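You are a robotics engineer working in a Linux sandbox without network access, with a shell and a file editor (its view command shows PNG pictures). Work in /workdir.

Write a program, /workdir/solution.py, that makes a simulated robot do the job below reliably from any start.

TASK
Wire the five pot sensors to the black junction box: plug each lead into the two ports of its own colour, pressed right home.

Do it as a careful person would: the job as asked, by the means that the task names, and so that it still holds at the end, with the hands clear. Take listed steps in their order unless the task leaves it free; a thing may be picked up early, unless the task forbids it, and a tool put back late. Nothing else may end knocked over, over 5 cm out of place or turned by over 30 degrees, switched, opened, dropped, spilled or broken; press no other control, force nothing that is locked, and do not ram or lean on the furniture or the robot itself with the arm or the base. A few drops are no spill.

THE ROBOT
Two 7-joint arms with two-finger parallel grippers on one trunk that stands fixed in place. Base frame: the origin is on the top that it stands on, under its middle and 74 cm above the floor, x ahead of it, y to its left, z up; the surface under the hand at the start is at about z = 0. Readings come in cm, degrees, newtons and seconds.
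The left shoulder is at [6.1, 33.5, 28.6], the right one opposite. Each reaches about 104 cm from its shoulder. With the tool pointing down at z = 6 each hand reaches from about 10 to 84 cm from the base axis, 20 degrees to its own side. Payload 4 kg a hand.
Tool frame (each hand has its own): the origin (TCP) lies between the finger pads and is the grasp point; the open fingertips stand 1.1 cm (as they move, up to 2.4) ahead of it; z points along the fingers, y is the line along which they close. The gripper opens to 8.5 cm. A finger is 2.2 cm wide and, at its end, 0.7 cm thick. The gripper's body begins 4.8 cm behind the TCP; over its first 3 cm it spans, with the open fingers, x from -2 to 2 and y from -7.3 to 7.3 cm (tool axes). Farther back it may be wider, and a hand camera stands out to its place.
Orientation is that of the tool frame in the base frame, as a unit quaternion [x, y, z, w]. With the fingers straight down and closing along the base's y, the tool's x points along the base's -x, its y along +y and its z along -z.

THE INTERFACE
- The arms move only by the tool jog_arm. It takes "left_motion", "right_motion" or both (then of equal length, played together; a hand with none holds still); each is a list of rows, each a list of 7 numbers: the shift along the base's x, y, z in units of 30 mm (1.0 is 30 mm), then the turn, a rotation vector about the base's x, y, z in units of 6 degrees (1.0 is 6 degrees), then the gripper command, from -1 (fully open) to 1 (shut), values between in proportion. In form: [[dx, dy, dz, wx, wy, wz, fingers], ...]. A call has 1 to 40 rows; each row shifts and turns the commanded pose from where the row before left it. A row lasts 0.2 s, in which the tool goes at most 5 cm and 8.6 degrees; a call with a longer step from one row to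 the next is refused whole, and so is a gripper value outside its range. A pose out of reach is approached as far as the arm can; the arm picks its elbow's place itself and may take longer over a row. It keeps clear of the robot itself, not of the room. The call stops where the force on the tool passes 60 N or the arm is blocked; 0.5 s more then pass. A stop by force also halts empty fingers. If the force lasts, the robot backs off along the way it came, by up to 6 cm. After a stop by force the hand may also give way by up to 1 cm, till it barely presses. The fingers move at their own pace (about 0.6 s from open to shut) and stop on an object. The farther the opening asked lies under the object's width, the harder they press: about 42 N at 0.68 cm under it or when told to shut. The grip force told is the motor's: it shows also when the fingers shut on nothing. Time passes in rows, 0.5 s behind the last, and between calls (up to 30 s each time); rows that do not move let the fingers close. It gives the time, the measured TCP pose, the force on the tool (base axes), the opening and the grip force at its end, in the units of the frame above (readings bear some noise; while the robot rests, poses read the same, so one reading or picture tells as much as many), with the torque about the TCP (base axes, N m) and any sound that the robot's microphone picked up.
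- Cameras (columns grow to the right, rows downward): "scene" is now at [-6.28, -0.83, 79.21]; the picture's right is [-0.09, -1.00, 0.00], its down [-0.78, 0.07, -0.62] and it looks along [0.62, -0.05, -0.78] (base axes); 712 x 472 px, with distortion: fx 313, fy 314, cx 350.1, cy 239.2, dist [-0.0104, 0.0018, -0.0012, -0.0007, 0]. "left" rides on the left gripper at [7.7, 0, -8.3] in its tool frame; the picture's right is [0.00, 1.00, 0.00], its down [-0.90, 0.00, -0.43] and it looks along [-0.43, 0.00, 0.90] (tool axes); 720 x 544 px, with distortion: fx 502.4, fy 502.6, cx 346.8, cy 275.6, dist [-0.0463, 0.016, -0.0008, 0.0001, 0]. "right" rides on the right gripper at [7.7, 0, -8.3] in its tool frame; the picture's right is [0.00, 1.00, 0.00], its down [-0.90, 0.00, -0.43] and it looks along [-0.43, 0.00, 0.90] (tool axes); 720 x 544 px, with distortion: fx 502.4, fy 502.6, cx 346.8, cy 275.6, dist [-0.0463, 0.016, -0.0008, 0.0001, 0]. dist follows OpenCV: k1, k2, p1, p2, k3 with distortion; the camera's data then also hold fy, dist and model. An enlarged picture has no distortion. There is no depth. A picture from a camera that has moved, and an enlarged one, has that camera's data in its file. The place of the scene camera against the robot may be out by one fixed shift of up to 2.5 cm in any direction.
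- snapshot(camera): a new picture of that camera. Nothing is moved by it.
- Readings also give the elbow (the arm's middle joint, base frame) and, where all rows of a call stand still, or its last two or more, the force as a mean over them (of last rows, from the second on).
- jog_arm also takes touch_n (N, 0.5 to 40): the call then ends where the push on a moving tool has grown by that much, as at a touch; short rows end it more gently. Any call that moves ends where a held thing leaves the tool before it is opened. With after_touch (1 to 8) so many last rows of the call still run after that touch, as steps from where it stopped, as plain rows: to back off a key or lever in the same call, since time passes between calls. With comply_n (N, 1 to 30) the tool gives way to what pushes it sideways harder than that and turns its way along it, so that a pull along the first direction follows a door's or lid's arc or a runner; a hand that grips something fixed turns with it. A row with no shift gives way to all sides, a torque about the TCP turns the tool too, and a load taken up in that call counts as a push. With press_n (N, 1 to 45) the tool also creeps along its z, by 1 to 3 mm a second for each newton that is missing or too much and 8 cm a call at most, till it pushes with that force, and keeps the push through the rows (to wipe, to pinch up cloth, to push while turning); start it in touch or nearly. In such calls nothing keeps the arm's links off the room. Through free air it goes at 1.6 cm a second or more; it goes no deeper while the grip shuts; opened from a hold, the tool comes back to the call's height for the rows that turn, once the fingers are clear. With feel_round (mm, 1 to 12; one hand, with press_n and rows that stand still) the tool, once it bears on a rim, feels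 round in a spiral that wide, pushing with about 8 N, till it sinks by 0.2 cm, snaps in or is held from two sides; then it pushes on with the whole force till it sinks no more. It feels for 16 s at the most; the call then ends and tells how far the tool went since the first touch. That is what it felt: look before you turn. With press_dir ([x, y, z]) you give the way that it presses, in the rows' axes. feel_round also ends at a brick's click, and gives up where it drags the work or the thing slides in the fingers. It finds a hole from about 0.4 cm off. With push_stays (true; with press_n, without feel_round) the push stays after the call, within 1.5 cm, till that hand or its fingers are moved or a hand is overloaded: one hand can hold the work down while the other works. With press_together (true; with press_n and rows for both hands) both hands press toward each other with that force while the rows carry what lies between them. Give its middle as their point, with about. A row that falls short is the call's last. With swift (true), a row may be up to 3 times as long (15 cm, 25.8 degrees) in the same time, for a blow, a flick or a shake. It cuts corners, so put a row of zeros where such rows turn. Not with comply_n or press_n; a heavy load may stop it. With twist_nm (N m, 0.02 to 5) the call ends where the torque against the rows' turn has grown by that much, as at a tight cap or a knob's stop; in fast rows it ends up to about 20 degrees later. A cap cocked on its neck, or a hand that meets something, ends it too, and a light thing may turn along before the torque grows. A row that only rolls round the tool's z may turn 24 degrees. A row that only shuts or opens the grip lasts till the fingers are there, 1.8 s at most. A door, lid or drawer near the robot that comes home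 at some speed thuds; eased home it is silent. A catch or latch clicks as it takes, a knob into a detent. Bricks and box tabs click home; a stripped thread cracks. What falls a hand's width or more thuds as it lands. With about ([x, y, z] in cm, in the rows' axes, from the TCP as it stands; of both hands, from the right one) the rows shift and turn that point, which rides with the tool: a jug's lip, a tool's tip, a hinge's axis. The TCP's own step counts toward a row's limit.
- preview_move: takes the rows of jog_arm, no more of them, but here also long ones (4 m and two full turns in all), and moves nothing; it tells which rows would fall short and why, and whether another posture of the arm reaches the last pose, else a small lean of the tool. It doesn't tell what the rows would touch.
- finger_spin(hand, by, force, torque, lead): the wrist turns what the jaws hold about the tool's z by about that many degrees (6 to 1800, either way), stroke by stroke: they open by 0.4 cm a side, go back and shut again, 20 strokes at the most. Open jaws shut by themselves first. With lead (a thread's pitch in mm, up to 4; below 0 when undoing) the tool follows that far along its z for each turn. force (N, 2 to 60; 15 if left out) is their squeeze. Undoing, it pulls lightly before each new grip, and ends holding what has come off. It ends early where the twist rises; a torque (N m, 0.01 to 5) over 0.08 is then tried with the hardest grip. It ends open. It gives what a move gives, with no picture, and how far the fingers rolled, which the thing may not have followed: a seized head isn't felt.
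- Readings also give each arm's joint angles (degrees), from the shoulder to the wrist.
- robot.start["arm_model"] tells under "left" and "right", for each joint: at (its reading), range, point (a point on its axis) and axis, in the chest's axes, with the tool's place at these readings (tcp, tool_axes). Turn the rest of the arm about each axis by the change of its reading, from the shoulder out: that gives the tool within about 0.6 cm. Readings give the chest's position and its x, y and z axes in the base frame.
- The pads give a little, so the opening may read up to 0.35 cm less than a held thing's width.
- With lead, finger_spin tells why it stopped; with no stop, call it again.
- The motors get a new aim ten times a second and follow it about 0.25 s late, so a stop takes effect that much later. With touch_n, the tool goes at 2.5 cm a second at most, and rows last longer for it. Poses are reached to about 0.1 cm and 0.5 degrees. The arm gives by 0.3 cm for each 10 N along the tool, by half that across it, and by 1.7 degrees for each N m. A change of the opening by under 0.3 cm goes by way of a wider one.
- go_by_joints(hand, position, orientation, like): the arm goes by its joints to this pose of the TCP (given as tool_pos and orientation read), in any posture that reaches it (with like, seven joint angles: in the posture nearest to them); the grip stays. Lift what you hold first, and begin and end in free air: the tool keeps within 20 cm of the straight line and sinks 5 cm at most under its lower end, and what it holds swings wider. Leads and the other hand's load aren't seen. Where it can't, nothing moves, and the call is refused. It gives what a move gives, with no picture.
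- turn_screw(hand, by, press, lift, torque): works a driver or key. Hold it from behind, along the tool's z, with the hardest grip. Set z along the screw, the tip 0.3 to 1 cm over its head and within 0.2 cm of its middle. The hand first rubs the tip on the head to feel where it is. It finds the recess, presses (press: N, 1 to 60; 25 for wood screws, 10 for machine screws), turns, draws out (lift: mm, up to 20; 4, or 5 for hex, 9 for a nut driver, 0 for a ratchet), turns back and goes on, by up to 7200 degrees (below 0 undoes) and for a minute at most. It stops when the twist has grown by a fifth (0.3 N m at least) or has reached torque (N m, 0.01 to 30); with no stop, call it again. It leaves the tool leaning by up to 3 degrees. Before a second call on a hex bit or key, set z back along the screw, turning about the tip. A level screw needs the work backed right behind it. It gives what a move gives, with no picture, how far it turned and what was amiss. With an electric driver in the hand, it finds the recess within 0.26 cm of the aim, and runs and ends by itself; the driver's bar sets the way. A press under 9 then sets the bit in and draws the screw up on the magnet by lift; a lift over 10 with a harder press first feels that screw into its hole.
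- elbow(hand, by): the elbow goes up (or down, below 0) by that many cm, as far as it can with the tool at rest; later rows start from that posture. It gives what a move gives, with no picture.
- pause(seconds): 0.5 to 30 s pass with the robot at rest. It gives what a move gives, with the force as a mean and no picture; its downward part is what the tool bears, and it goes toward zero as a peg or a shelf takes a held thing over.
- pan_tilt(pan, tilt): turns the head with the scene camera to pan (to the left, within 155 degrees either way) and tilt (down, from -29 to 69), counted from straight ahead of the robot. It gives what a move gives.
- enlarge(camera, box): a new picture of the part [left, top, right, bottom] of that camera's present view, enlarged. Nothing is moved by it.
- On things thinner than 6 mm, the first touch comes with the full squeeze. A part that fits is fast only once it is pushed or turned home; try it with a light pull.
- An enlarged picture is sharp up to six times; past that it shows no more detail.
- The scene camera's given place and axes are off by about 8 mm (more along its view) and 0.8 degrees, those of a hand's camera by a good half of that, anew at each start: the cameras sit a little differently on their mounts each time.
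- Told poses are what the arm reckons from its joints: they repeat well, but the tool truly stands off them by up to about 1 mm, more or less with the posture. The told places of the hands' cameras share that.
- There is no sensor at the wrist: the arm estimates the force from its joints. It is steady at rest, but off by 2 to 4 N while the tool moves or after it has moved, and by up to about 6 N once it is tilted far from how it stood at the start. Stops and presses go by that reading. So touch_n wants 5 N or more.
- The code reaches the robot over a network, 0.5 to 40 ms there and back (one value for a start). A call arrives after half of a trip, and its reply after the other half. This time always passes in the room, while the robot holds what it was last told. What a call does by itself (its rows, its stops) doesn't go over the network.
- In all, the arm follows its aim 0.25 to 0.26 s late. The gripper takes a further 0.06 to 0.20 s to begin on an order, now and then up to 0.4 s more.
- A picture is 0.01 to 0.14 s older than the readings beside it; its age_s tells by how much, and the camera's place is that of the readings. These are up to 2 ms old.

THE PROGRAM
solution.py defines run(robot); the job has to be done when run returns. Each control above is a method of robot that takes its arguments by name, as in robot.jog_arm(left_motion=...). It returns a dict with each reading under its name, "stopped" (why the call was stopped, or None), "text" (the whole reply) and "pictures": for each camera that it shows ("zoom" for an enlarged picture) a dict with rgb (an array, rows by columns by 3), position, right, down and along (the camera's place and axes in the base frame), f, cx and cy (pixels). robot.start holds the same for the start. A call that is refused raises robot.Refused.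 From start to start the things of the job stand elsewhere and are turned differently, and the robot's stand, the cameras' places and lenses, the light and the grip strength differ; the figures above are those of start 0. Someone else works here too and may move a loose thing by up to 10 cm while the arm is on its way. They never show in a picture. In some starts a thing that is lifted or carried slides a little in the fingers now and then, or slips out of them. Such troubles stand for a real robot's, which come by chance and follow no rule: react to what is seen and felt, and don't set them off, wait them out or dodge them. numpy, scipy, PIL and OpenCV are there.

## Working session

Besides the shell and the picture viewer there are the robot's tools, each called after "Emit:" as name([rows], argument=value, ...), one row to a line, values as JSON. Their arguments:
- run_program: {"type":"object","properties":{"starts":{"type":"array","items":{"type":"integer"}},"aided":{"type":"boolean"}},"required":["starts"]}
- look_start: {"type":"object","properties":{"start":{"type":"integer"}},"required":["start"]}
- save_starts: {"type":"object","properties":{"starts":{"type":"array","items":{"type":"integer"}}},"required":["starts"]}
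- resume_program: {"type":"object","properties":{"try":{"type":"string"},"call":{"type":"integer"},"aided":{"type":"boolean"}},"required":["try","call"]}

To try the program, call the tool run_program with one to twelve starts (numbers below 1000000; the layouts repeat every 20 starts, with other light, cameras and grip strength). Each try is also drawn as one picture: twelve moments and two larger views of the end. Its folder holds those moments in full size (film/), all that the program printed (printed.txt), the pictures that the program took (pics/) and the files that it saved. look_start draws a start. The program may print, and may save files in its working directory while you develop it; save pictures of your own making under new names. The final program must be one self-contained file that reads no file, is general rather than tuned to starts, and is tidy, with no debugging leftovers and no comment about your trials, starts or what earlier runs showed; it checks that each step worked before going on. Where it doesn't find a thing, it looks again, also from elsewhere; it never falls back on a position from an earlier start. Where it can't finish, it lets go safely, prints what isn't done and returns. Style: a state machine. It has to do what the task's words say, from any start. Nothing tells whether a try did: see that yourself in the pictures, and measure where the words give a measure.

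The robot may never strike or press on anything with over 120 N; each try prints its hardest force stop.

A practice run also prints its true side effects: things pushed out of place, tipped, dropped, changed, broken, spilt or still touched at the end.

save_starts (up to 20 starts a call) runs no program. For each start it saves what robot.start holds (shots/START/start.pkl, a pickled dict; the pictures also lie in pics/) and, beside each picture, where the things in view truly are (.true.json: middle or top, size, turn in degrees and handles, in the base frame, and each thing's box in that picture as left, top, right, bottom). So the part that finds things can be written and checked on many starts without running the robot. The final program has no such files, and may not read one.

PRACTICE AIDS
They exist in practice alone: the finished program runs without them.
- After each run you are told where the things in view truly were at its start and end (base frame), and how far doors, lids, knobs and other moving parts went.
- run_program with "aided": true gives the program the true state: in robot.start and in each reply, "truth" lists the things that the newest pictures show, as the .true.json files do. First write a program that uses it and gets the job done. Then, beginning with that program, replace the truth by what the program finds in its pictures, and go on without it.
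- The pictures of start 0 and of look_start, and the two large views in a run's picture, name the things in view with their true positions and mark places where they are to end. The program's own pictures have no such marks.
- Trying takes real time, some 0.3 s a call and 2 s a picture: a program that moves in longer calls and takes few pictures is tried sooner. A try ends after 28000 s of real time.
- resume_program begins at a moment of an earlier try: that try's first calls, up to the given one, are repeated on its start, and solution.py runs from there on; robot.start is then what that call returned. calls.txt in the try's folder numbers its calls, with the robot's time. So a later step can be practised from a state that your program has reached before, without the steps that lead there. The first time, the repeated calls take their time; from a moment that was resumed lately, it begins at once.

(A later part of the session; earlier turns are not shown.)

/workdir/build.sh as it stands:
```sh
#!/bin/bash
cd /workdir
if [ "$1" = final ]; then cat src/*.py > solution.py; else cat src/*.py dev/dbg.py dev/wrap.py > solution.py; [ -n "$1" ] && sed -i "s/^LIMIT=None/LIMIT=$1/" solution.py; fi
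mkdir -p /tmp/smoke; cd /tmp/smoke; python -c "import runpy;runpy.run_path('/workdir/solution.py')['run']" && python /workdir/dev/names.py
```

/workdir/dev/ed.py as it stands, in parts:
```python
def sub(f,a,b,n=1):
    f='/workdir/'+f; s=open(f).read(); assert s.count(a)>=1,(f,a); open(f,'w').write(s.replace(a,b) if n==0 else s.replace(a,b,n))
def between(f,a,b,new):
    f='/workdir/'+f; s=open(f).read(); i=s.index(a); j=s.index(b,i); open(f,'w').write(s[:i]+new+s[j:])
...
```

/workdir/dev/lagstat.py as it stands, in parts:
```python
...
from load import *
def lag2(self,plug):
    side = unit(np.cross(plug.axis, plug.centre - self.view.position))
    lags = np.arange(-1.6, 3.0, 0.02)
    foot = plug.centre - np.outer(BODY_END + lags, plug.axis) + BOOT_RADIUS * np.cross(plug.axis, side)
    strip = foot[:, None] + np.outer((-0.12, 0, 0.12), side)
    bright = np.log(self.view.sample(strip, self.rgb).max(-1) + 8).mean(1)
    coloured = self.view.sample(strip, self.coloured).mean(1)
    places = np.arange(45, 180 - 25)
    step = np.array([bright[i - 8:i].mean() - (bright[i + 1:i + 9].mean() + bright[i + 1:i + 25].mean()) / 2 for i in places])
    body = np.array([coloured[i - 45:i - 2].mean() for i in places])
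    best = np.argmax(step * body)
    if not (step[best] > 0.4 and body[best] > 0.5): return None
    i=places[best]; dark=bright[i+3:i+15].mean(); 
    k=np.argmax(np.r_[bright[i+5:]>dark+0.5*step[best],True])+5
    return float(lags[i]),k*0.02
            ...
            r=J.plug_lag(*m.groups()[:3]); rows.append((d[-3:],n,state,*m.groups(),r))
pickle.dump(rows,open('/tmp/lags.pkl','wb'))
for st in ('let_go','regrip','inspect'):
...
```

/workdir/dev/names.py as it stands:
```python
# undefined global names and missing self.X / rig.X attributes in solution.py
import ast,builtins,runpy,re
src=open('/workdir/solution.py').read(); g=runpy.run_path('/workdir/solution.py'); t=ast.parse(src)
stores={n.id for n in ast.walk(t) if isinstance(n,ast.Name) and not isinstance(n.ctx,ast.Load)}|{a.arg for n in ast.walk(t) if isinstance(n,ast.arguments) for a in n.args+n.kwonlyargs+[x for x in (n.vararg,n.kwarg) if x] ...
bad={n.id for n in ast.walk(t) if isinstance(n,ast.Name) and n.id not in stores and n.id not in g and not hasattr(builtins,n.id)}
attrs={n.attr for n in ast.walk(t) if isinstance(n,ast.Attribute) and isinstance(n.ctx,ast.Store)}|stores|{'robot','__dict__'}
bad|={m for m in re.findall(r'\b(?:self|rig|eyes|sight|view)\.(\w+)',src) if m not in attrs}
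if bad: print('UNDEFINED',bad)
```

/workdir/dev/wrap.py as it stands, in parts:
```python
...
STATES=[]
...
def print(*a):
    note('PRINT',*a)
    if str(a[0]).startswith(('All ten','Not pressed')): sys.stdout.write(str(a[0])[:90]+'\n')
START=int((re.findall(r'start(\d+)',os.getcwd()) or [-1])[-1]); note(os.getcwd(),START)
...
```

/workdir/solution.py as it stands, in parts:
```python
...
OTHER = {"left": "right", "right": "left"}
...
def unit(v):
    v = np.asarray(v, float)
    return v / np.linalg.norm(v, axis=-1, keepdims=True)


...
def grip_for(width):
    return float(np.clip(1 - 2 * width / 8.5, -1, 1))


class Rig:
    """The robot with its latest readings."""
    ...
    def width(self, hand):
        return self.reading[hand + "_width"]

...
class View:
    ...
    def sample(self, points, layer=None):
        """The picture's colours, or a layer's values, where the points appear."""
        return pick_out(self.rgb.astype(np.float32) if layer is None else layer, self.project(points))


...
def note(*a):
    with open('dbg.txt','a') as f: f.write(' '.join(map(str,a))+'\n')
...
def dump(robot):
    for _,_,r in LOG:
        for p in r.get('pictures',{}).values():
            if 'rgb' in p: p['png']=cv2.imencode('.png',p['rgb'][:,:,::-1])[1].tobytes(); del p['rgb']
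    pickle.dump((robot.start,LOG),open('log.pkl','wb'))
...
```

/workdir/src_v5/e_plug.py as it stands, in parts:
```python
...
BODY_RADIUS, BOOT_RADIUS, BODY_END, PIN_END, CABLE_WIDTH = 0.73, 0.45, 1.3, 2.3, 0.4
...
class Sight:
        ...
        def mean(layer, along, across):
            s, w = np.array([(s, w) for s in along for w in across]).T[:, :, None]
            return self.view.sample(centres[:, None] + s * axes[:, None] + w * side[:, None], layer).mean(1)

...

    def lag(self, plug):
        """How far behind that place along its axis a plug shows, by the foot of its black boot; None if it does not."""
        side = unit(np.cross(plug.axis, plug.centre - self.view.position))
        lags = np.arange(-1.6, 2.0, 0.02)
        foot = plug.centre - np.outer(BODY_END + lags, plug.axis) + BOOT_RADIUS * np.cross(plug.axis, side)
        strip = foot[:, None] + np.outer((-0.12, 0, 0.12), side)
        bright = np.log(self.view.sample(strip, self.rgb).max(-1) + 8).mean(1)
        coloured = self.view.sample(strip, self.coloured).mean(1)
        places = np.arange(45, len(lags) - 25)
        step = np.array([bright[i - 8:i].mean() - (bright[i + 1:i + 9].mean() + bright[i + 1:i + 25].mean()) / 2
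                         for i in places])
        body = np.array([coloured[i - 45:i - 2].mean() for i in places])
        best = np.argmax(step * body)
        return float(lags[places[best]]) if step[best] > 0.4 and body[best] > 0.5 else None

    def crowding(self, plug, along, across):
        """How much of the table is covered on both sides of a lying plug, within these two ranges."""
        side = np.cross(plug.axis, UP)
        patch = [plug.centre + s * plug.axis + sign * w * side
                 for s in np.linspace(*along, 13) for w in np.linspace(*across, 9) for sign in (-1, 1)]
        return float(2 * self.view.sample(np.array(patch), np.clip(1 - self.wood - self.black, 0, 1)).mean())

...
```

```bash
cd /workdir && cat src/a_base.py src/c_rig.py src/f_plan.py; sed -n 470,492p src/h_job.py; cat dev/ed.py dev/s.sh
```

```text
from collections import Counter
from itertools import product
from typing import NamedTuple

import cv2
import numpy as np
from scipy import ndimage
from scipy.optimize import least_squares, linear_sum_assignment
from scipy.spatial.transform import Rotation

HANDS = ("left", "right")
OTHER = {"left": "right", "right": "left"}
SIDE = {"left": 1, "right": -1}
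UP = np.array([0.0, 0.0, 1.0])


# --------------------------------------------------------------------------- geometry

def unit(v):
    v = np.asarray(v, float)
    return v / np.linalg.norm(v, axis=-1, keepdims=True)


def capped(v, length):
    return v * min(1.0, length / max(np.linalg.norm(v), 1e-9))


def turn(rotvec):
    return cv2.Rodrigues(np.asarray(rotvec, float))[0]


def rotvec(matrix):
    return Rotation.from_matrix(matrix).as_rotvec()


def heading(degrees):
    a = np.radians(degrees)
    return np.array([np.cos(a), np.sin(a), 0.0])


def bearing(v):
    return float(np.degrees(np.arctan2(v[1], v[0])))


def wrapped(degrees):
    return (degrees + 180.0) % 360.0 - 180.0


def angle_between(a, b):
    return float(np.degrees(np.arccos(np.clip(unit(a) @ unit(b), -1, 1))))


def turned_onto(a, b):
    """The least turn that takes the direction a to b."""
    return turn(np.cross(a, b) / np.sinc(angle_between(a, b) / 180))


def slant(azimuth, tilt):
    """Tool axes: fingers `tilt` degrees off the vertical toward `azimuth`, camera underneath."""
    h, t = heading(azimuth), np.radians(tilt)
    z = h * np.sin(t) - UP * np.cos(t)
    x = -h * np.cos(t) - UP * np.sin(t)
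    return np.column_stack([x, np.cross(z, x), z])


def blend(a, b, s):
    """The pose a share s of the way from pose a to pose b; a pose is (position, axes)."""
    return a[0] + s * (b[0] - a[0]), turn(s * rotvec(b[1] @ a[1].T)) @ a[1]


def crossing(starts, ends):
    """The point nearest to the lines through these pairs of points."""
    across = [np.eye(3) - np.outer(d, d) for d in unit(np.subtract(ends, starts))]
    return np.linalg.solve(sum(across), sum(a @ start for a, start in zip(across, starts)))


# --------------------------------------------------------------------------- moving

def grip_for(width):
    return float(np.clip(1 - 2 * width / 8.5, -1, 1))


class Rig:
    """The robot with its latest readings."""

    def __init__(self, robot):
        self.robot = robot
        self.reading = robot.start
        self.arm = {h: Kinematics(robot.start, h) for h in HANDS}
        self.grip = {h: 1.0 if robot.start[h + "_finger_force"] > 5 else grip_for(self.width(h)) for h in HANDS}

    def call(self, control, **arguments):
        reply = getattr(self.robot, control)(**arguments)
        if "left_tool_pos" in reply:
            self.reading = reply
        return reply

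    def pose(self, hand):
        return (np.array(self.reading[hand + "_tool_pos"], float),
                Rotation.from_quat(self.reading[hand + "_orientation"]).as_matrix())

    def joints(self, hand):
        return np.radians(self.reading[hand + "_joint angles"])

    def width(self, hand):
        return self.reading[hand + "_width"]

    def force(self, hand):
        return np.array(self.reading[hand + "_wrist_force"], float)

    def _sampled(self, ways, speed, spin):
        """Each hand's way through its poses, cut into rows of equal number that start and end gently."""
        legs = {}
        for hand, poses in ways.items():
            poses = [self.pose(hand)] + list(poses)
            lengths = [max(np.linalg.norm(b[0] - a[0]) / speed,
                           np.degrees(np.linalg.norm(rotvec(b[1] @ a[1].T))) / spin, 1e-6)
                       for a, b in zip(poses, poses[1:])]
            legs[hand] = poses, lengths
        count = max(len(lengths) for _, lengths in legs.values())
        seconds = np.max([np.pad(lengths, (0, count - len(lengths))) for _, lengths in legs.values()], axis=0)
        marks = np.r_[0, np.cumsum(seconds)]
        rows = int(np.ceil(marks[-1] / 0.2 * 1.3))
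        pace = np.minimum(1, np.minimum(np.arange(rows) + 0.5, rows - 0.5 - np.arange(rows)) / max(0.22 * rows, 0.5))
        places = np.interp(np.cumsum(pace) / pace.sum() * marks[-1], marks, np.arange(count + 1))
        sampled = {}
        for hand, (poses, _) in legs.items():
            poses = poses + [poses[-1]] * (count + 2 - len(poses))
            sampled[hand] = [poses[0]] + [blend(poses[int(s)], poses[int(s) + 1], s % 1) for s in places]
        return sampled

    def move(self, ways, speed=22.0, spin=40.0, **options):
        """Take each hand through its poses; returns why it was stopped, or None."""
        rows = {}
        for hand, poses in self._sampled(ways, speed, spin).items():
            rows[hand] = [[*map(float, (b[0] - a[0]) / 3), *map(float, np.degrees(rotvec(b[1] @ a[1].T)) / 6),
                           self.grip[hand]] for a, b in zip(poses, poses[1:])]
        for first in range(0, len(next(iter(rows.values()))), 40):
            reply = self.call("jog_arm", **{h + "_motion": r[first:first + 40] for h, r in rows.items()}, **options)
            if reply["stopped"]:
                return reply["stopped"]
        return None

    def stay(self, hand, rows=1, **options):
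        return self.call("jog_arm", **{hand + "_motion": [[0.0] * 6 + [self.grip[hand]]] * rows}, **options)

    def set_fingers(self, hand, width):
        if self.grip[hand] != grip_for(width):
            self.grip[hand] = grip_for(width)
            self.stay(hand)

    def set_both_fingers(self, width):
        self.grip = {hand: grip_for(width) for hand in HANDS}
        self.call("jog_arm", **{hand + "_motion": [[0.0] * 6 + [self.grip[hand]]] for hand in HANDS})

    def go_by_joints(self, hand, pose, q):
        return self.call("go_by_joints", hand=hand, position=[float(v) for v in pose[0]],
                         orientation=[float(v) for v in Rotation.from_matrix(pose[1]).as_quat()],
                         like=[float(v) for v in np.degrees(q)])["stopped"]


# --------------------------------------------------------------------------- keeping clear

HAND_BALLS = np.array([  # x, y, z in the tool frame, and radius
    [0, 2.0, 1.2, 1.2], [0, -2.0, 1.2, 1.2], [0, 3.0, -2.2, 2.0], [0, -3.0, -2.2, 2.0],
    [0, 4.6, -6.5, 2.2], [0, -4.6, -6.5, 2.2], [-1, 0, -10.5, 4.8], [8.2, 0, -10.4, 2.8],
    [5, 2.2, -16.2, 3.8], [5, -2.2, -16.2, 3.8], [0, 0, -19, 4.6], [0, 0, -25, 4.6], [0, 0, -31, 5.3]])
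TRUNK_BALLS = np.array([[-1.0, 0, z, 4.5] for z in range(4, 70, 6)] + [[-6.0, 0, 79, 9.0]])
SWIVELS = (0, 15, -15, 30, -30, 45, -45)
ARCH_HEIGHT, TETHER = 13.0, 34.0


class Trouble(Exception):
    """A step did not come off."""


class Planner(Rig):
    """Moves that keep the arms off the walls beside the table, the table, the board and each other."""

    def __init__(self, robot):
        super().__init__(robot)
        self.walls, self.board, self.clutter = {}, None, 0.0

    def balls(self, hand, q):
        """The arm as a chain of balls: the hand's first, those near the shoulder last."""
        p, R, points, _ = self.arm[hand].chain(q)
        share = np.linspace(0, 1, 7)[1:, None]
        centres = np.vstack([p + HAND_BALLS[:, :3] @ R.T, points[5] + share * (points[3] - points[5]),
                             points[3] + share * (points[1] - points[3]), points[0]])
        return centres, np.r_[HAND_BALLS[:, 3], [5.0] * 5, [6.0] * 4, [5.5] * 4]

    def gaps(self, hand, q, other):
        """Free space from the arm to the wall on its side, the table, the board, the trunk and the other arm's balls."""
        centres, radii = self.balls(hand, q)
        between = lambda c, r: (np.linalg.norm(centres[:, None] - c, axis=-1) - radii[:, None] - r).min()
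        return np.array([(SIDE[hand] * (self.walls[hand] - centres[:, 1]) - radii).min(), (centres[:, 2] - radii).min(),
                         (self.board.distance(centres) - radii).min(),
                         between(TRUNK_BALLS[:, :3], TRUNK_BALLS[:, 3]), between(*other) if other else np.inf])

    def other_balls(self, hand):
        return self.balls(OTHER[hand], self.joints(OTHER[hand]))

    def posture(self, hand, pose, other=None, swivels=SWIVELS):
        """The cost and the angles of the best posture for a pose; the cost is infinite if none is clear."""
        best = (np.inf, None)
        for swivel in swivels:
            q = self.arm[hand].posture(pose, swivel) if abs(swivel) / 15 < best[0] else None
            if q is None:
                continue
            gaps, margin = self.gaps(hand, q, other), self.arm[hand].margin(q)
            if margin < 4 or np.any(gaps < [0.7, -0.3, 0.3, 0.5, 1.0]):
                continue
            straight_wrist = max(32 - abs(np.degrees(q[5])), 0)
            cost = (abs(swivel) / 15 + max(20 - margin, 0) / 3 + straight_wrist / 3
                    + np.maximum([4, 0, 2, 4, 7] - gaps, 0).sum())
            best = min(best, (cost, q), key=lambda option: option[0])
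        return best

    def _leg_cost(self, hand, a, b, other, floor, anchor):
        """Seconds for a move by the joints, plus a charge for passing close to things or pulling a lead taut."""
        degrees = np.degrees(np.abs(b - a).max())
        shares = np.linspace(0, 1, int(degrees / 5) + 3)[:, None]
        postures = a + shares * (b - a)
        gaps = np.array([self.gaps(hand, q, other) for q in postures])
        least = np.minimum([3.0, floor, 3.0, 1.0, 3.0], np.minimum(gaps[0], gaps[-1]) - 0.3)
        path = np.array([self.arm[hand].chain(q)[0] for q in postures])
        excess = np.maximum(least - gaps.min(0), 0).sum()
        if anchor is not None:
            excess += max(np.linalg.norm(path - anchor, axis=1).max() - TETHER, 0)
        stray = np.linalg.norm(path - path[0] - shares * (path[-1] - path[0]), axis=1).max()
        sag = min(path[0, 2], path[-1, 2]) - path[:, 2].min()
        brushes = np.mean(self.board.distance(path, self.clutter) < 4)
        return 1 + degrees / 20 * (1 + 2 * brushes) + 100 * excess + 3 * max(stray - 15, sag - 3.5, 0)

    def route(self, hand, pose, floor, swivels, anchor):
        """Postures that lead to a pose with the hand at least `floor` over the table on the way."""
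        other, start = self.other_balls(hand), self.joints(hand)
        goal = self.posture(hand, pose, other, swivels)[1]
        if goal is None:
            raise Trouble(f"the {hand} hand cannot reach {np.round(pose[0])}")
        best = (self._leg_cost(hand, start, goal, other, floor, anchor), [goal])
        if best[0] > 1.5 + np.degrees(np.abs(goal - start).max()) / 20:
            here, height = self.pose(hand), max(floor + 3, ARCH_HEIGHT + 9)
            home = np.array([33.0, 24.0 * SIDE[hand], max(height, 28)])
            stations = [(np.r_[p[:2], max(p[2], height)], R) for p, R in (here, blend(here, pose, 0.5), pose)]
            stations += [(home, R) for R in (here[1], pose[1])]
            first, middle, last, home_first, home_last = [self.posture(hand, s, other)[1] for s in stations]
            for vias in ([first], [middle], [last], [home_first], [home_last], [first, last], [first, middle, last],
                         [first, home_last], [home_first, last], [home_first, home_last]):
                if all(q is not None for q in vias):
                    way = [start, *vias, goal]
                    cost = sum(self._leg_cost(hand, a, b, other, floor, anchor) for a, b in zip(way, way[1:]))
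                    best = min(best, (cost, way[1:]), key=lambda option: option[0])
        if best[0] > 150:
            raise Trouble(f"the {hand} hand has no clear way to {np.round(pose[0])}")
        return best[1]

    def glide(self, ways, **options):
        """Like `move`, but it has to arrive."""
        for _ in range(2):
            stopped = self.move(ways, **options)
            if stopped:
                raise Trouble(f"the move was stopped: {stopped}")
            ways = {hand: poses[-1:] for hand, poses in ways.items()
                    if np.linalg.norm(self.pose(hand)[0] - poses[-1][0]) > 1.0}
            if not ways:
                return
        raise Trouble(f"the {' and the '.join(ways)} hand fell short")

    def tuck_elbow(self, hand):
        """jog_arm lets the elbow drift outward, toward the wall: bring it up again."""
        arm, pose, other, way = self.arm[hand], self.pose(hand), self.other_balls(hand), []
        least = min(8, arm.margin(self.joints(hand)))
        for q in arm.untwisting(self.joints(hand)):
            if arm.margin(q) < least or self.gaps(hand, q, other)[3:].min() < 4:
                break
            way.append(q)
        for q in way[:5:-12][::-1]:
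            stopped = self.go_by_joints(hand, pose, q)
            if stopped:
                raise Trouble(f"the {hand} elbow was stopped: {stopped}")

    def swing(self, pivot, *goals, speed=18.0):
        """Take both hands through their goals, one on arcs round the other, so that a lead between them stays
        stretched: a slack one would hook over a gripper."""
        other, ways = OTHER[pivot], {hand: [] for hand in HANDS}
        for start, goal in zip(({hand: self.pose(hand) for hand in HANDS}, *goals), goals):
            first, last = (poses[other][0] - poses[pivot][0] for poses in (start, goal))
            for s in np.linspace(0, 1, 7)[1:]:
                span = (1 - s) * np.linalg.norm(first) + s * np.linalg.norm(last)
                chord = span * unit((1 - s) * unit(first) + s * unit(last))
                ways[pivot].append(blend(start[pivot], goal[pivot], s))
                ways[other].append((ways[pivot][-1][0] + chord, blend(start[other], goal[other], s)[1]))
        self.glide(ways, speed=speed)

    def facing(self, hand, position, azimuth):
        """The pose with the fingers straight down and as near that heading as the last joint allows."""
        limit = bearing(position - self.arm[hand].points[1]) - 38
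        return position, slant(min(wrapped(azimuth), limit), 0)

    def travel(self, hand, pose, floor=8.0, swivels=SWIVELS, anchor=None, near=(8, 15)):
        """Go to a pose in a sound posture; `anchor` is where the far end of a lead in this hand is fixed.
        Within the centimetres and degrees of `near` the tool goes straight."""
        here = self.pose(hand)
        if np.linalg.norm(pose[0] - here[0]) < near[0] and np.linalg.norm(rotvec(pose[1] @ here[1].T)) < np.radians(near[1]):
            return self.glide({hand: [pose]})
        route = self.route(hand, pose, floor, swivels, anchor)
        for q in route:
            station = pose if q is route[-1] else self.arm[hand].chain(q)[:2]
            try:
                stopped = self.go_by_joints(hand, station, q)
            except self.robot.Refused:
                stopped = self.move({hand: [station]})
            if stopped:
                raise Trouble(f"the {hand} hand was stopped: {stopped}")
        self.rig.set_fingers(hand, 0)
        self.check_grip(hand)
        centre, axis = plug.seen_from(self.rig.pose(hand))
        self.held[hand] = Plug(centre * [1, 0, 1], unit(axis * [1, 0, 1]))

    def lay_down(self):
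        """The hand with the poorer grip lays its plug between the stands, to take it anew from its own."""
        rig = self.rig
        hand = max(HANDS, key=lambda h: angle_between(self.held[h].axis, SLANT_GRIP.axis))
        keeper, spot = OTHER[hand], np.mean([spot for spot, _ in self.stands.values()], axis=0)
        toward = 85 * SIDE[keeper]
        down = resting_pose(self.held[hand], spot, cable_toward(self.held[hand], toward))
        aside = rig.facing(keeper, spot + SPAN * heading(toward) + 14 * UP, toward + 180)
        rig.swing(keeper, {hand: raised(down, 10), keeper: raised(aside, 3)})
        rig.glide({hand: [down], keeper: [aside]}, speed=8)
        self.held[hand] = None
        rig.set_fingers(hand, TAKE_OPENING)
        rig.glide({hand: [raised(down, 7), (down[0] + [0, 4 * SIDE[hand], 14], down[1])]})
        return self.decide

    def port_pose(self, hand, offset):
        """The pose that has the tip of the hand's plug at that offset from its port."""
        return pose_for(self.held[hand] or SLANT_GRIP, upright(self.port(hand) + offset), self.azimuth)
def sub(f,a,b,n=1):
    f='/workdir/'+f; s=open(f).read(); assert s.count(a)>=1,(f,a); open(f,'w').write(s.replace(a,b) if n==0 else s.replace(a,b,n))
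def between(f,a,b,new):
    f='/workdir/'+f; s=open(f).read(); i=s.index(a); j=s.index(b,i); open(f,'w').write(s[:i]+new+s[j:])
H='src/h_job.py'
#!/bin/bash
# s.sh RUNPREFIX : troubles only, per start
for d in /workdir/runs/$1*; do echo "${d##*/} $(grep -o ' t=[0-9.]*' $d/dbg.txt | tail -1) rocks=$(grep -c '^-- rock' $d/dbg.txt) sweeps=$(grep -c '^-- sweep' $d/dbg.txt) looks=$(grep -c '^-- standing' $d/dbg.txt) ho=$(grep -c '^== .* hand_over' $d/dbg.txt) | $(tail -1 $d/printed.txt | cut -c1-120)"
awk '/^#/{n=$1} /^== /{c=$2; s=$3; if(s~/search|regrip|set_down/) print "  ",n,c,s} /^\*\*|track_board.*True/{print "  ",n,c,$0} /leant|thud|heard: pop|out of reach/{sub(/jog_arm.*!!/,"");sub(/go_by.*!!/,"");print "  ",$0}' $d/dbg.txt | sed 's/raised Trouble//; s/the move was stopped: //; s/; the commanded.*//; s/TRUTH.*//' | cut -c1-${W:-130} | head -${N:-8}; done
```

```bash
cd /workdir && sed -n '/== red pick_up/,/== white pick_up/p' runs/026_start201/dbg.txt | grep -v "^--" | cut -c1-110 | sed 's/held=.*//; s/ J\[.*//' | head -100
```

```text
== red pick_up 
#107 jog_arm 1.4s t=227.9 L[40.02, 39.25, 30.0] F[-2.9, 1.1, -1.5] w2.76/0.0
#108 go_by_joints 4.2s t=231.8 L[64.46, 37.73, 26.48] F[-2.8, 1.9, -0.2] w2.76/0.0
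#109 snapshot 1.5s
#110 jog_arm 2.5s t=233.9 L[57.72, 28.38, 8.68] F[-1.6, 2.1, -0.7] w2.76/0.1
#111 enlarge 1.4s
#112 jog_arm 1.7s t=235.6 L[57.72, 28.11, 2.58] F[-1.1, 0.2, -1.2] w2.76/0.0
#113 jog_arm 1.6s t=236.5 L[57.71, 28.11, 2.62] F[-1.9, 0.5, -0.5] w1.4/41.1
#114 jog_arm 14.7s t=242.0 L[33.03, 38.02, 43.53] F[-0.1, 1.5, -1.4] w1.4/41.3
== red hand_over 
#115 jog_arm 2.9s t=242.9 R[38.66, -0.83, 22.68] F[-1.2, 1.9, 1.3] w4.07/0.1
#116 go_by_joints 7.2s t=245.5 R[24.09, 10.22, 12.98] F[1.3, -0.4, 2.3] w4.07/0.0
#117 go_by_joints 19.9s t=253.3 L[36.94, 20.95, 43.65] F[-0.7, 2.9, -0.9] w1.4/41.4
#118 jog_arm 4.3s t=255.2 L[36.88, 20.95, 40.5] F[-2.2, 1.8, -1.0] w1.4/40.8
#119 jog_arm 8.8s t=258.6 L[36.88, 20.87, 38.91] F[-1.6, 1.6, -0.3] w1.4/41.3
#120 jog_arm 4.9s t=260.7 L[39.12, 22.95, 38.74] F[-0.9, 0.2, -2.2] w1.4/41.2
#121 jog_arm 1.3s t=261.8 L[39.12, 22.95, 38.73] F[-0.8, 0.3, -2.3] w1.4/41.1
#122 enlarge 1.4s
#123 jog_arm 2.2s t=263.1 R[31.91, 8.28, 11.52] F[1.1, 1.2, 1.8] w4.07/0.1
#124 enlarge 1.2s
#125 jog_arm 1.9s t=264.4 R[29.28, 14.1, 8.27] F[0.5, -0.8, 1.7] w4.07/0.2
#126 enlarge 1.2s
#127 jog_arm 1.5s t=265.4 R[29.4, 14.68, 8.46] F[1.7, 1.1, 0.4] w4.07/0.1
#128 jog_arm 2.1s t=267.2 R[31.78, 16.43, 4.15] F[-0.9, 0.7, 0.1] w4.07/0.0
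#129 jog_arm 2.0s t=268.3 R[31.79, 16.42, 4.15] F[-0.8, 1.3, 0.2] w1.44/40.2
#130 jog_arm 5.3s t=270.1 L[47.33, 29.66, 32.95] F[-2.7, 0.6, 0.2] w1.4/40.9
#131 go_by_joints 5.5s t=271.6 R[25.72, 11.5, 16.05] F[0.5, 0.7, 1.3] w1.4/40.6
#132 go_by_joints 4.6s t=273.4 R[25.74, 11.49, 16.01] F[-0.8, -0.7, -0.5] w1.4/40.8
== red lay_down 
#133 jog_arm 10.0s t=276.8 L[31.21, 8.69, 12.74] F[-2.4, 2.9, -1.3] w1.4/40.3
#134 jog_arm 6.9s t=279.1 L[31.19, 8.82, 2.72] F[-2.0, 1.5, 0.0] w1.4/40.5
#135 jog_arm 2.2s t=280.0 L[31.19, 8.82, 2.71] F[-1.8, 1.7, -0.2] w3.96/0.1
#136 jog_arm 2.4s t=281.5 L[31.16, 12.76, 16.68] F[-1.2, 0.5, -1.2] w3.96/0.0
== red hand_over 
#137 go_by_joints 9.7s t=286.6 L[35.53, 13.84, 12.97] F[-1.9, 0.4, -0.1] w3.96/0.1
#138 jog_arm 15.2s t=291.3 R[26.6, 6.79, 37.63] F[0.8, 1.2, 0.0] w1.4/40.8
#139 jog_arm 2.6s t=292.2 R[26.71, 6.78, 36.84] F[-0.9, -0.5, 0.4] w1.4/41.1
#140 jog_arm 7.8s t=295.3 R[26.69, 6.79, 35.35] F[-0.4, 0.6, 0.9] w1.4/41.1
#141 jog_arm 12.8s t=300.2 R[22.79, -0.25, 34.33] F[2.3, 0.5, 0.6] w1.4/40.7
#142 jog_arm 2.1s t=301.3 R[22.78, -0.25, 34.32] F[2.0, 0.1, 0.4] w1.4/40.5
#143 enlarge 1.4s
#144 jog_arm 2.2s t=302.7 L[38.67, 8.63, 11.6] F[-0.8, 1.1, -0.6] w3.96/0.0
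#145 enlarge 2.1s
#146 jog_arm 2.3s t=304.0 L[32.51, 10.03, 8.28] F[-0.9, 1.7, -1.4] w3.96/0.0
#147 enlarge 1.5s
#148 jog_arm 2.1s t=305.2 L[31.02, 10.24, 8.31] F[-0.3, 0.9, 1.3] w3.96/0.1
#149 jog_arm 2.9s t=306.9 L[30.23, 7.57, 4.03] F[-0.1, 1.1, 0.7] w3.96/0.0
#150 jog_arm 2.7s t=308.0 L[30.22, 7.56, 4.14] F[-0.6, 1.4, 2.5] w1.4/40.6
#151 jog_arm 7.5s t=310.3 L[34.55, 12.06, 15.93] F[-1.2, 0.4, -2.7] w1.4/41.0
== red carry_to_port 
#152 jog_arm 11.2s t=313.8 L[65.08, 10.24, 31.01] F[-1.6, 1.6, -0.3] w1.4/41.1
#153 snapshot 2.1s
#154 jog_arm 14.5s t=318.6 L[55.76, -11.11, 9.94] F[-0.3, 2.5, -0.7] w1.4/40.7
== red push_in 
#155 enlarge 1.6s
#156 jog_arm 4.6s t=320.0 L[56.85, -11.53, 8.82] F[-2.2, 0.8, 0.9] w1.4/41.3
#157 jog_arm 8.1s t=322.4 L[56.84, -11.57, 7.95] F[-1.7, 1.8, 0.5] w1.4/40.7
#158 jog_arm 18.0s t=327.4 L[55.94, -11.15, 8.05] F[0.6, 1.0, -0.9] w1.4/41.0
#159 jog_arm 2.0s t=328.1 L[55.93, -11.16, 8.05] F[0.5, 1.2, -1.2] w1.4/40.9
#160 jog_arm 13.9s t=331.8 L[55.95, -11.0, 7.01] F[-1.1, 0.6, 1.8] w1.4/41.1
== red let_go 
#161 jog_arm 2.2s t=332.7 L[55.95, -11.0, 7.0] F[-1.0, 0.5, 1.5] w2.67/0.0
#162 jog_arm 3.1s t=334.0 L[57.41, -8.41, 11.06] F[-2.0, -0.1, -1.6] w2.67/0.1
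#163 enlarge 1.9s
#164 jog_arm 15.4s t=343.7 L[65.29, 0.46, 19.88] F[-0.7, 0.5, -1.9] w2.67/0.0
#165 jog_arm 8.6s t=348.1 L[65.23, 4.93, 24.96] F[-1.6, 1.3, -1.0] w2.67/0.1
#166 go_by_joints 7.5s t=352.4 L[40.03, 39.28, 29.95] F[-0.7, 1.3, 0.9] w2.67/0.0
== red carry_to_port 
#167 go_by_joints 18.1s t=357.5 R[35.14, -11.91, 22.65] F[-0.8, 1.8, -0.3] w1.4/40.7
#168 snapshot 1.9s
#169 jog_arm 9.8s t=360.7 R[44.21, -16.35, 10.1] F[-0.1, 1.5, 0.6] w1.4/40.9
== red push_in 
#170 enlarge 1.9s
#171 jog_arm 4.0s t=362.0 R[44.74, -15.25, 9.01] F[-1.2, 2.0, 1.0] w1.4/40.9
#172 jog_arm 7.1s t=363.9 R[44.73, -15.32, 8.18] F[-0.5, 3.0, 2.7] w1.4/40.7
#173 jog_arm 16.1s t=368.9 R[44.38, -16.1, 8.31] F[-0.3, 2.4, 2.6] w1.4/41.4
#174 jog_arm 2.2s t=369.6 R[44.31, -16.17, 8.28] F[0.5, 2.1, 2.0] w1.4/41.0
#175 jog_arm 10.0s t=372.8 R[44.39, -16.23, 7.27] F[0.1, 1.4, 2.3] w1.4/41.4
== red let_go 
#176 jog_arm 1.8s t=373.7 R[44.39, -16.23, 7.26] F[0.1, 1.3, 1.6] w2.65/0.1
#177 jog_arm 1.5s t=375.1 R[41.93, -14.5, 11.28] F[-1.5, 3.5, 1.4] w2.67/0.2
#178 enlarge 1.9s
#179 jog_arm 9.5s t=384.4 R[35.31, -11.67, 22.64] F[-2.2, 2.6, -1.2] w2.65/0.0
#180 jog_arm 1.8s t=385.1 R[35.3, -11.67, 22.62] F[-1.9, 2.2, -1.2] w2.65/0.1
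== white pick_up 
```

```bash
cd /workdir && python - <<'E'
import sys; sys.path.insert(0,'dev')
from ed import *
between('src/e_plug.py','    def lag(self, plug):','    def crowding','''    def lag(self, plug):
        """How far behind that place along its axis a plug shows, by the foot of its black boot; None if that is hidden."""
        side = unit(np.cross(plug.axis, plug.centre - self.view.position))
        lags = np.arange(-1.6, 2.5, 0.02)
        foot = plug.centre - np.outer(BODY_END + lags, plug.axis) + BOOT_RADIUS * np.cross(plug.axis, side)
        strip = foot[:, None] + np.outer((-0.12, 0, 0.12), side)
        bright = np.log(self.view.sample(strip, self.rgb).max(-1) + 8).mean(1)
        coloured = self.view.sample(strip, self.coloured).mean(1)
        places = np.arange(45, len(lags) - 50)
        step = np.array([bright[i - 8:i].mean() - (bright[i + 1:i + 9].mean() + bright[i + 1:i + 25].mean()) / 2
                         for i in places])
        body = np.array([coloured[i - 45:i - 2].mean() for i in places])
        best = np.argmax(step * body)
        lag, boot = float(lags[places[best]]), bright[places[best]:][3:49]
        cut_short = lag > 0.2 and boot.max() > boot[:12].mean() + step[best] / 2
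        return lag if step[best] > 0.4 and body[best] > 0.5 and not cut_short else None

''')
s=open('dev/lagstat.py').read()
i=s.index('def lag2'); j=s.index('rows=[]')
s=s[:i]+s[j:s.index("pickle.dump(rows")]+'''
for r in rows:
    if str(r[-2])!=("None" if r[-1] is None else f"{r[-1]:.2f}") or (r[-1] or 0)>0.25: print(r[:3],r[5:])
'''
open('dev/lagstat2.py','w').write(s)
E
python dev/lagstat2.py; grep -n "lag" src/*.py | grep -v h_job | head -3
cat >> dev/wrap.py <<'E'
# ---- fault injection: start -> (colour, state, nth entry, kth long move of that hand, hand)
FAULTS={}
try: FAULTS=FAULT_TABLE
except NameError: pass
_call2=Rig.call
_cnt={'done':False,'at':None,'k':0}
def _faulty(self,control,**k):
    f=FAULTS.get(START)
    if f and not _cnt['done'] and STATES and control=='jog_arm':
        col,state,nth,kth,hand=f
        mine=[i for i,s in enumerate(STATES) if s[1]==state and pickle.loads(s[2])['job']['colour']==col]
        if len(mine)==nth and mine[-1]==len(STATES)-1:
            if hand in('giver','taker'):
                held=[h for h,p in pickle.loads(STATES[-1][2])['job']['held'].items() if p][0]
                hand=held if hand=='giver' else OTHER[held]
            rows=[v for n,v in k.items() if n.endswith('_motion')][0]
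            if self.grip[hand]==1 and self.width(hand)<1.7 and len(rows)>3 and np.abs(np.array(rows)[:,:6]).sum()>0:
                _cnt['k']+=1
                if _cnt['k']==kth:
                    _cnt['done']=True; note(f"** INJECT {hand} drops")
                    _call2(self,control,**{n:(v[:max(len(v)//2,1)] if n.endswith('_motion') else v) for n,v in k.items()})
                    _call2(self,'jog_arm',**{hand+'_motion':[[0.]*6+[grip_for(3.0)]]*3})
                    r=dict(_call2(self,'jog_arm',**{hand+'_motion':[[0.]*6+[1.]]})); r['stopped']='the held thing left the tool'; return r
    return _call2(self,control,**k)
Rig.call=_faulty
E
cat > dev/faults.py <<'E'
import sys
T={220:('red','pick_up',1,1,'left'),222:('red','hand_over',1,3,'giver'),228:('red','hand_over',1,1,'taker'),231:('red','lay_down',1,1,'right'),
 236:('red','lay_down',1,1,'left'),237:('red','hand_over',2,3,'giver'),238:('red','carry_to_port',1,1,'left'),239:('red','carry_to_port',1,1,'right'),
 221:('red','carry_to_port',1,2,'left'),223:('red','carry_to_port',1,2,'right'),224:('red','carry_to_port',2,1,'right'),225:('red','push_in',1,1,'right')}
if len(sys.argv)>1: T=eval(sys.argv[1])
s=open('/workdir/solution.py').read().replace('FAULTS={}\n',f'FAULT_TABLE={T!r}\nFAULTS={{}}\n',1); open('/workdir/solution.py','w').write(s); print(sorted(T))
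E
./build.sh 2 && python dev/faults.py; for r in 026_start201; do grep -A8 "== red pick_up" runs/$r/dbg.txt | tail -1 | cut -c1-80; done
```

```text
('204', 416, 'inspect') ('white', '0.54', None)
('204', 428, 'regrip') ('white', '0.46', None)
('204', 439, 'let_go') ('white', '0.34', None)
('204', 446, 'regrip') ('white', '0.28', None)
('204', 457, 'inspect') ('white', '0.22', None)
('204', 458, 'inspect') ('white', '0.30', None)
('206', 407, 'inspect') ('blue', '0.76', None)
('206', 413, 'inspect') ('white', '0.62', None)
('206', 423, 'inspect') ('white', '0.46', None)
('206', 436, 'inspect') ('blue', '0.76', None)
('206', 442, 'inspect') ('white', '0.62', None)
('206', 452, 'inspect') ('white', '0.48', None)
('206', 463, 'inspect') ('blue', '0.76', None)
('206', 469, 'inspect') ('white', '0.60', None)
('206', 479, 'inspect') ('white', '0.48', None)
('207', 421, 'inspect') ('white', '0.72', None)
('207', 422, 'inspect') ('white', '0.54', None)
('207', 429, 'inspect') ('white', '0.34', None)
('207', 444, 'regrip') ('white', '0.44', None)
('207', 466, 'inspect') ('white', '0.72', None)
('207', 475, 'inspect') ('white', '0.34', None)
('207', 493, 'inspect') ('white', '0.72', None)
('207', 502, 'inspect') ('white', '0.34', None)
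('214', 425, 'inspect') ('white', '0.58', None)
('215', 179, 'let_go') ('red', '0.32', 0.3200000000000016)
('215', 187, 'regrip') ('red', '0.26', 0.26000000000000156)
src/e_plug.py:123:    def lag(self, plug):
src/e_plug.py:126:        lags = np.arange(-1.6, 2.5, 0.02)
src/e_plug.py:127:        foot = plug.centre - np.outer(BODY_END + lags, plug.axis) + BOOT_RADIUS * np.cross(plug.axis, side)
UNDEFINED {'FAULT_TABLE'}
[220, 221, 222, 223, 224, 225, 228, 231, 236, 237, 238, 239]
#114 jog_arm 14.7s t=242.0 L[33.03, 38.02, 43.53] F[-0.1, 1.5, -1.4] w1.4/41.3 J
```

```bash
cd /workdir && python - <<'E'
import sys; sys.path.insert(0,'dev')
from ed import *
sub('dev/wrap.py',"            rows=[v for n,v","            if hand=='any': hand='left' if 'left_motion' in k else 'right'\n            rows=[v for n,v")
sub('dev/wrap.py',"try: FAULTS=FAULT_TABLE\nexcept NameError: pass\n","")
sub('dev/faults.py',"f'FAULT_TABLE={T!r}\\nFAULTS={{}}\\n'","f'FAULTS={T!r}\\n'")
sub('dev/faults.py',"'pick_up',1,1,'left'","'pick_up',1,1,'any'")
E
./build.sh 2 && python dev/faults.py && grep -n "^FAULTS" solution.py | cut -c1-100
```

```text
[220, 221, 222, 223, 224, 225, 228, 231, 236, 237, 238, 239]
1797:FAULTS={220: ('red', 'pick_up', 1, 1, 'any'), 222: ('red', 'hand_over', 1, 3, 'giver'), 228: ('
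```

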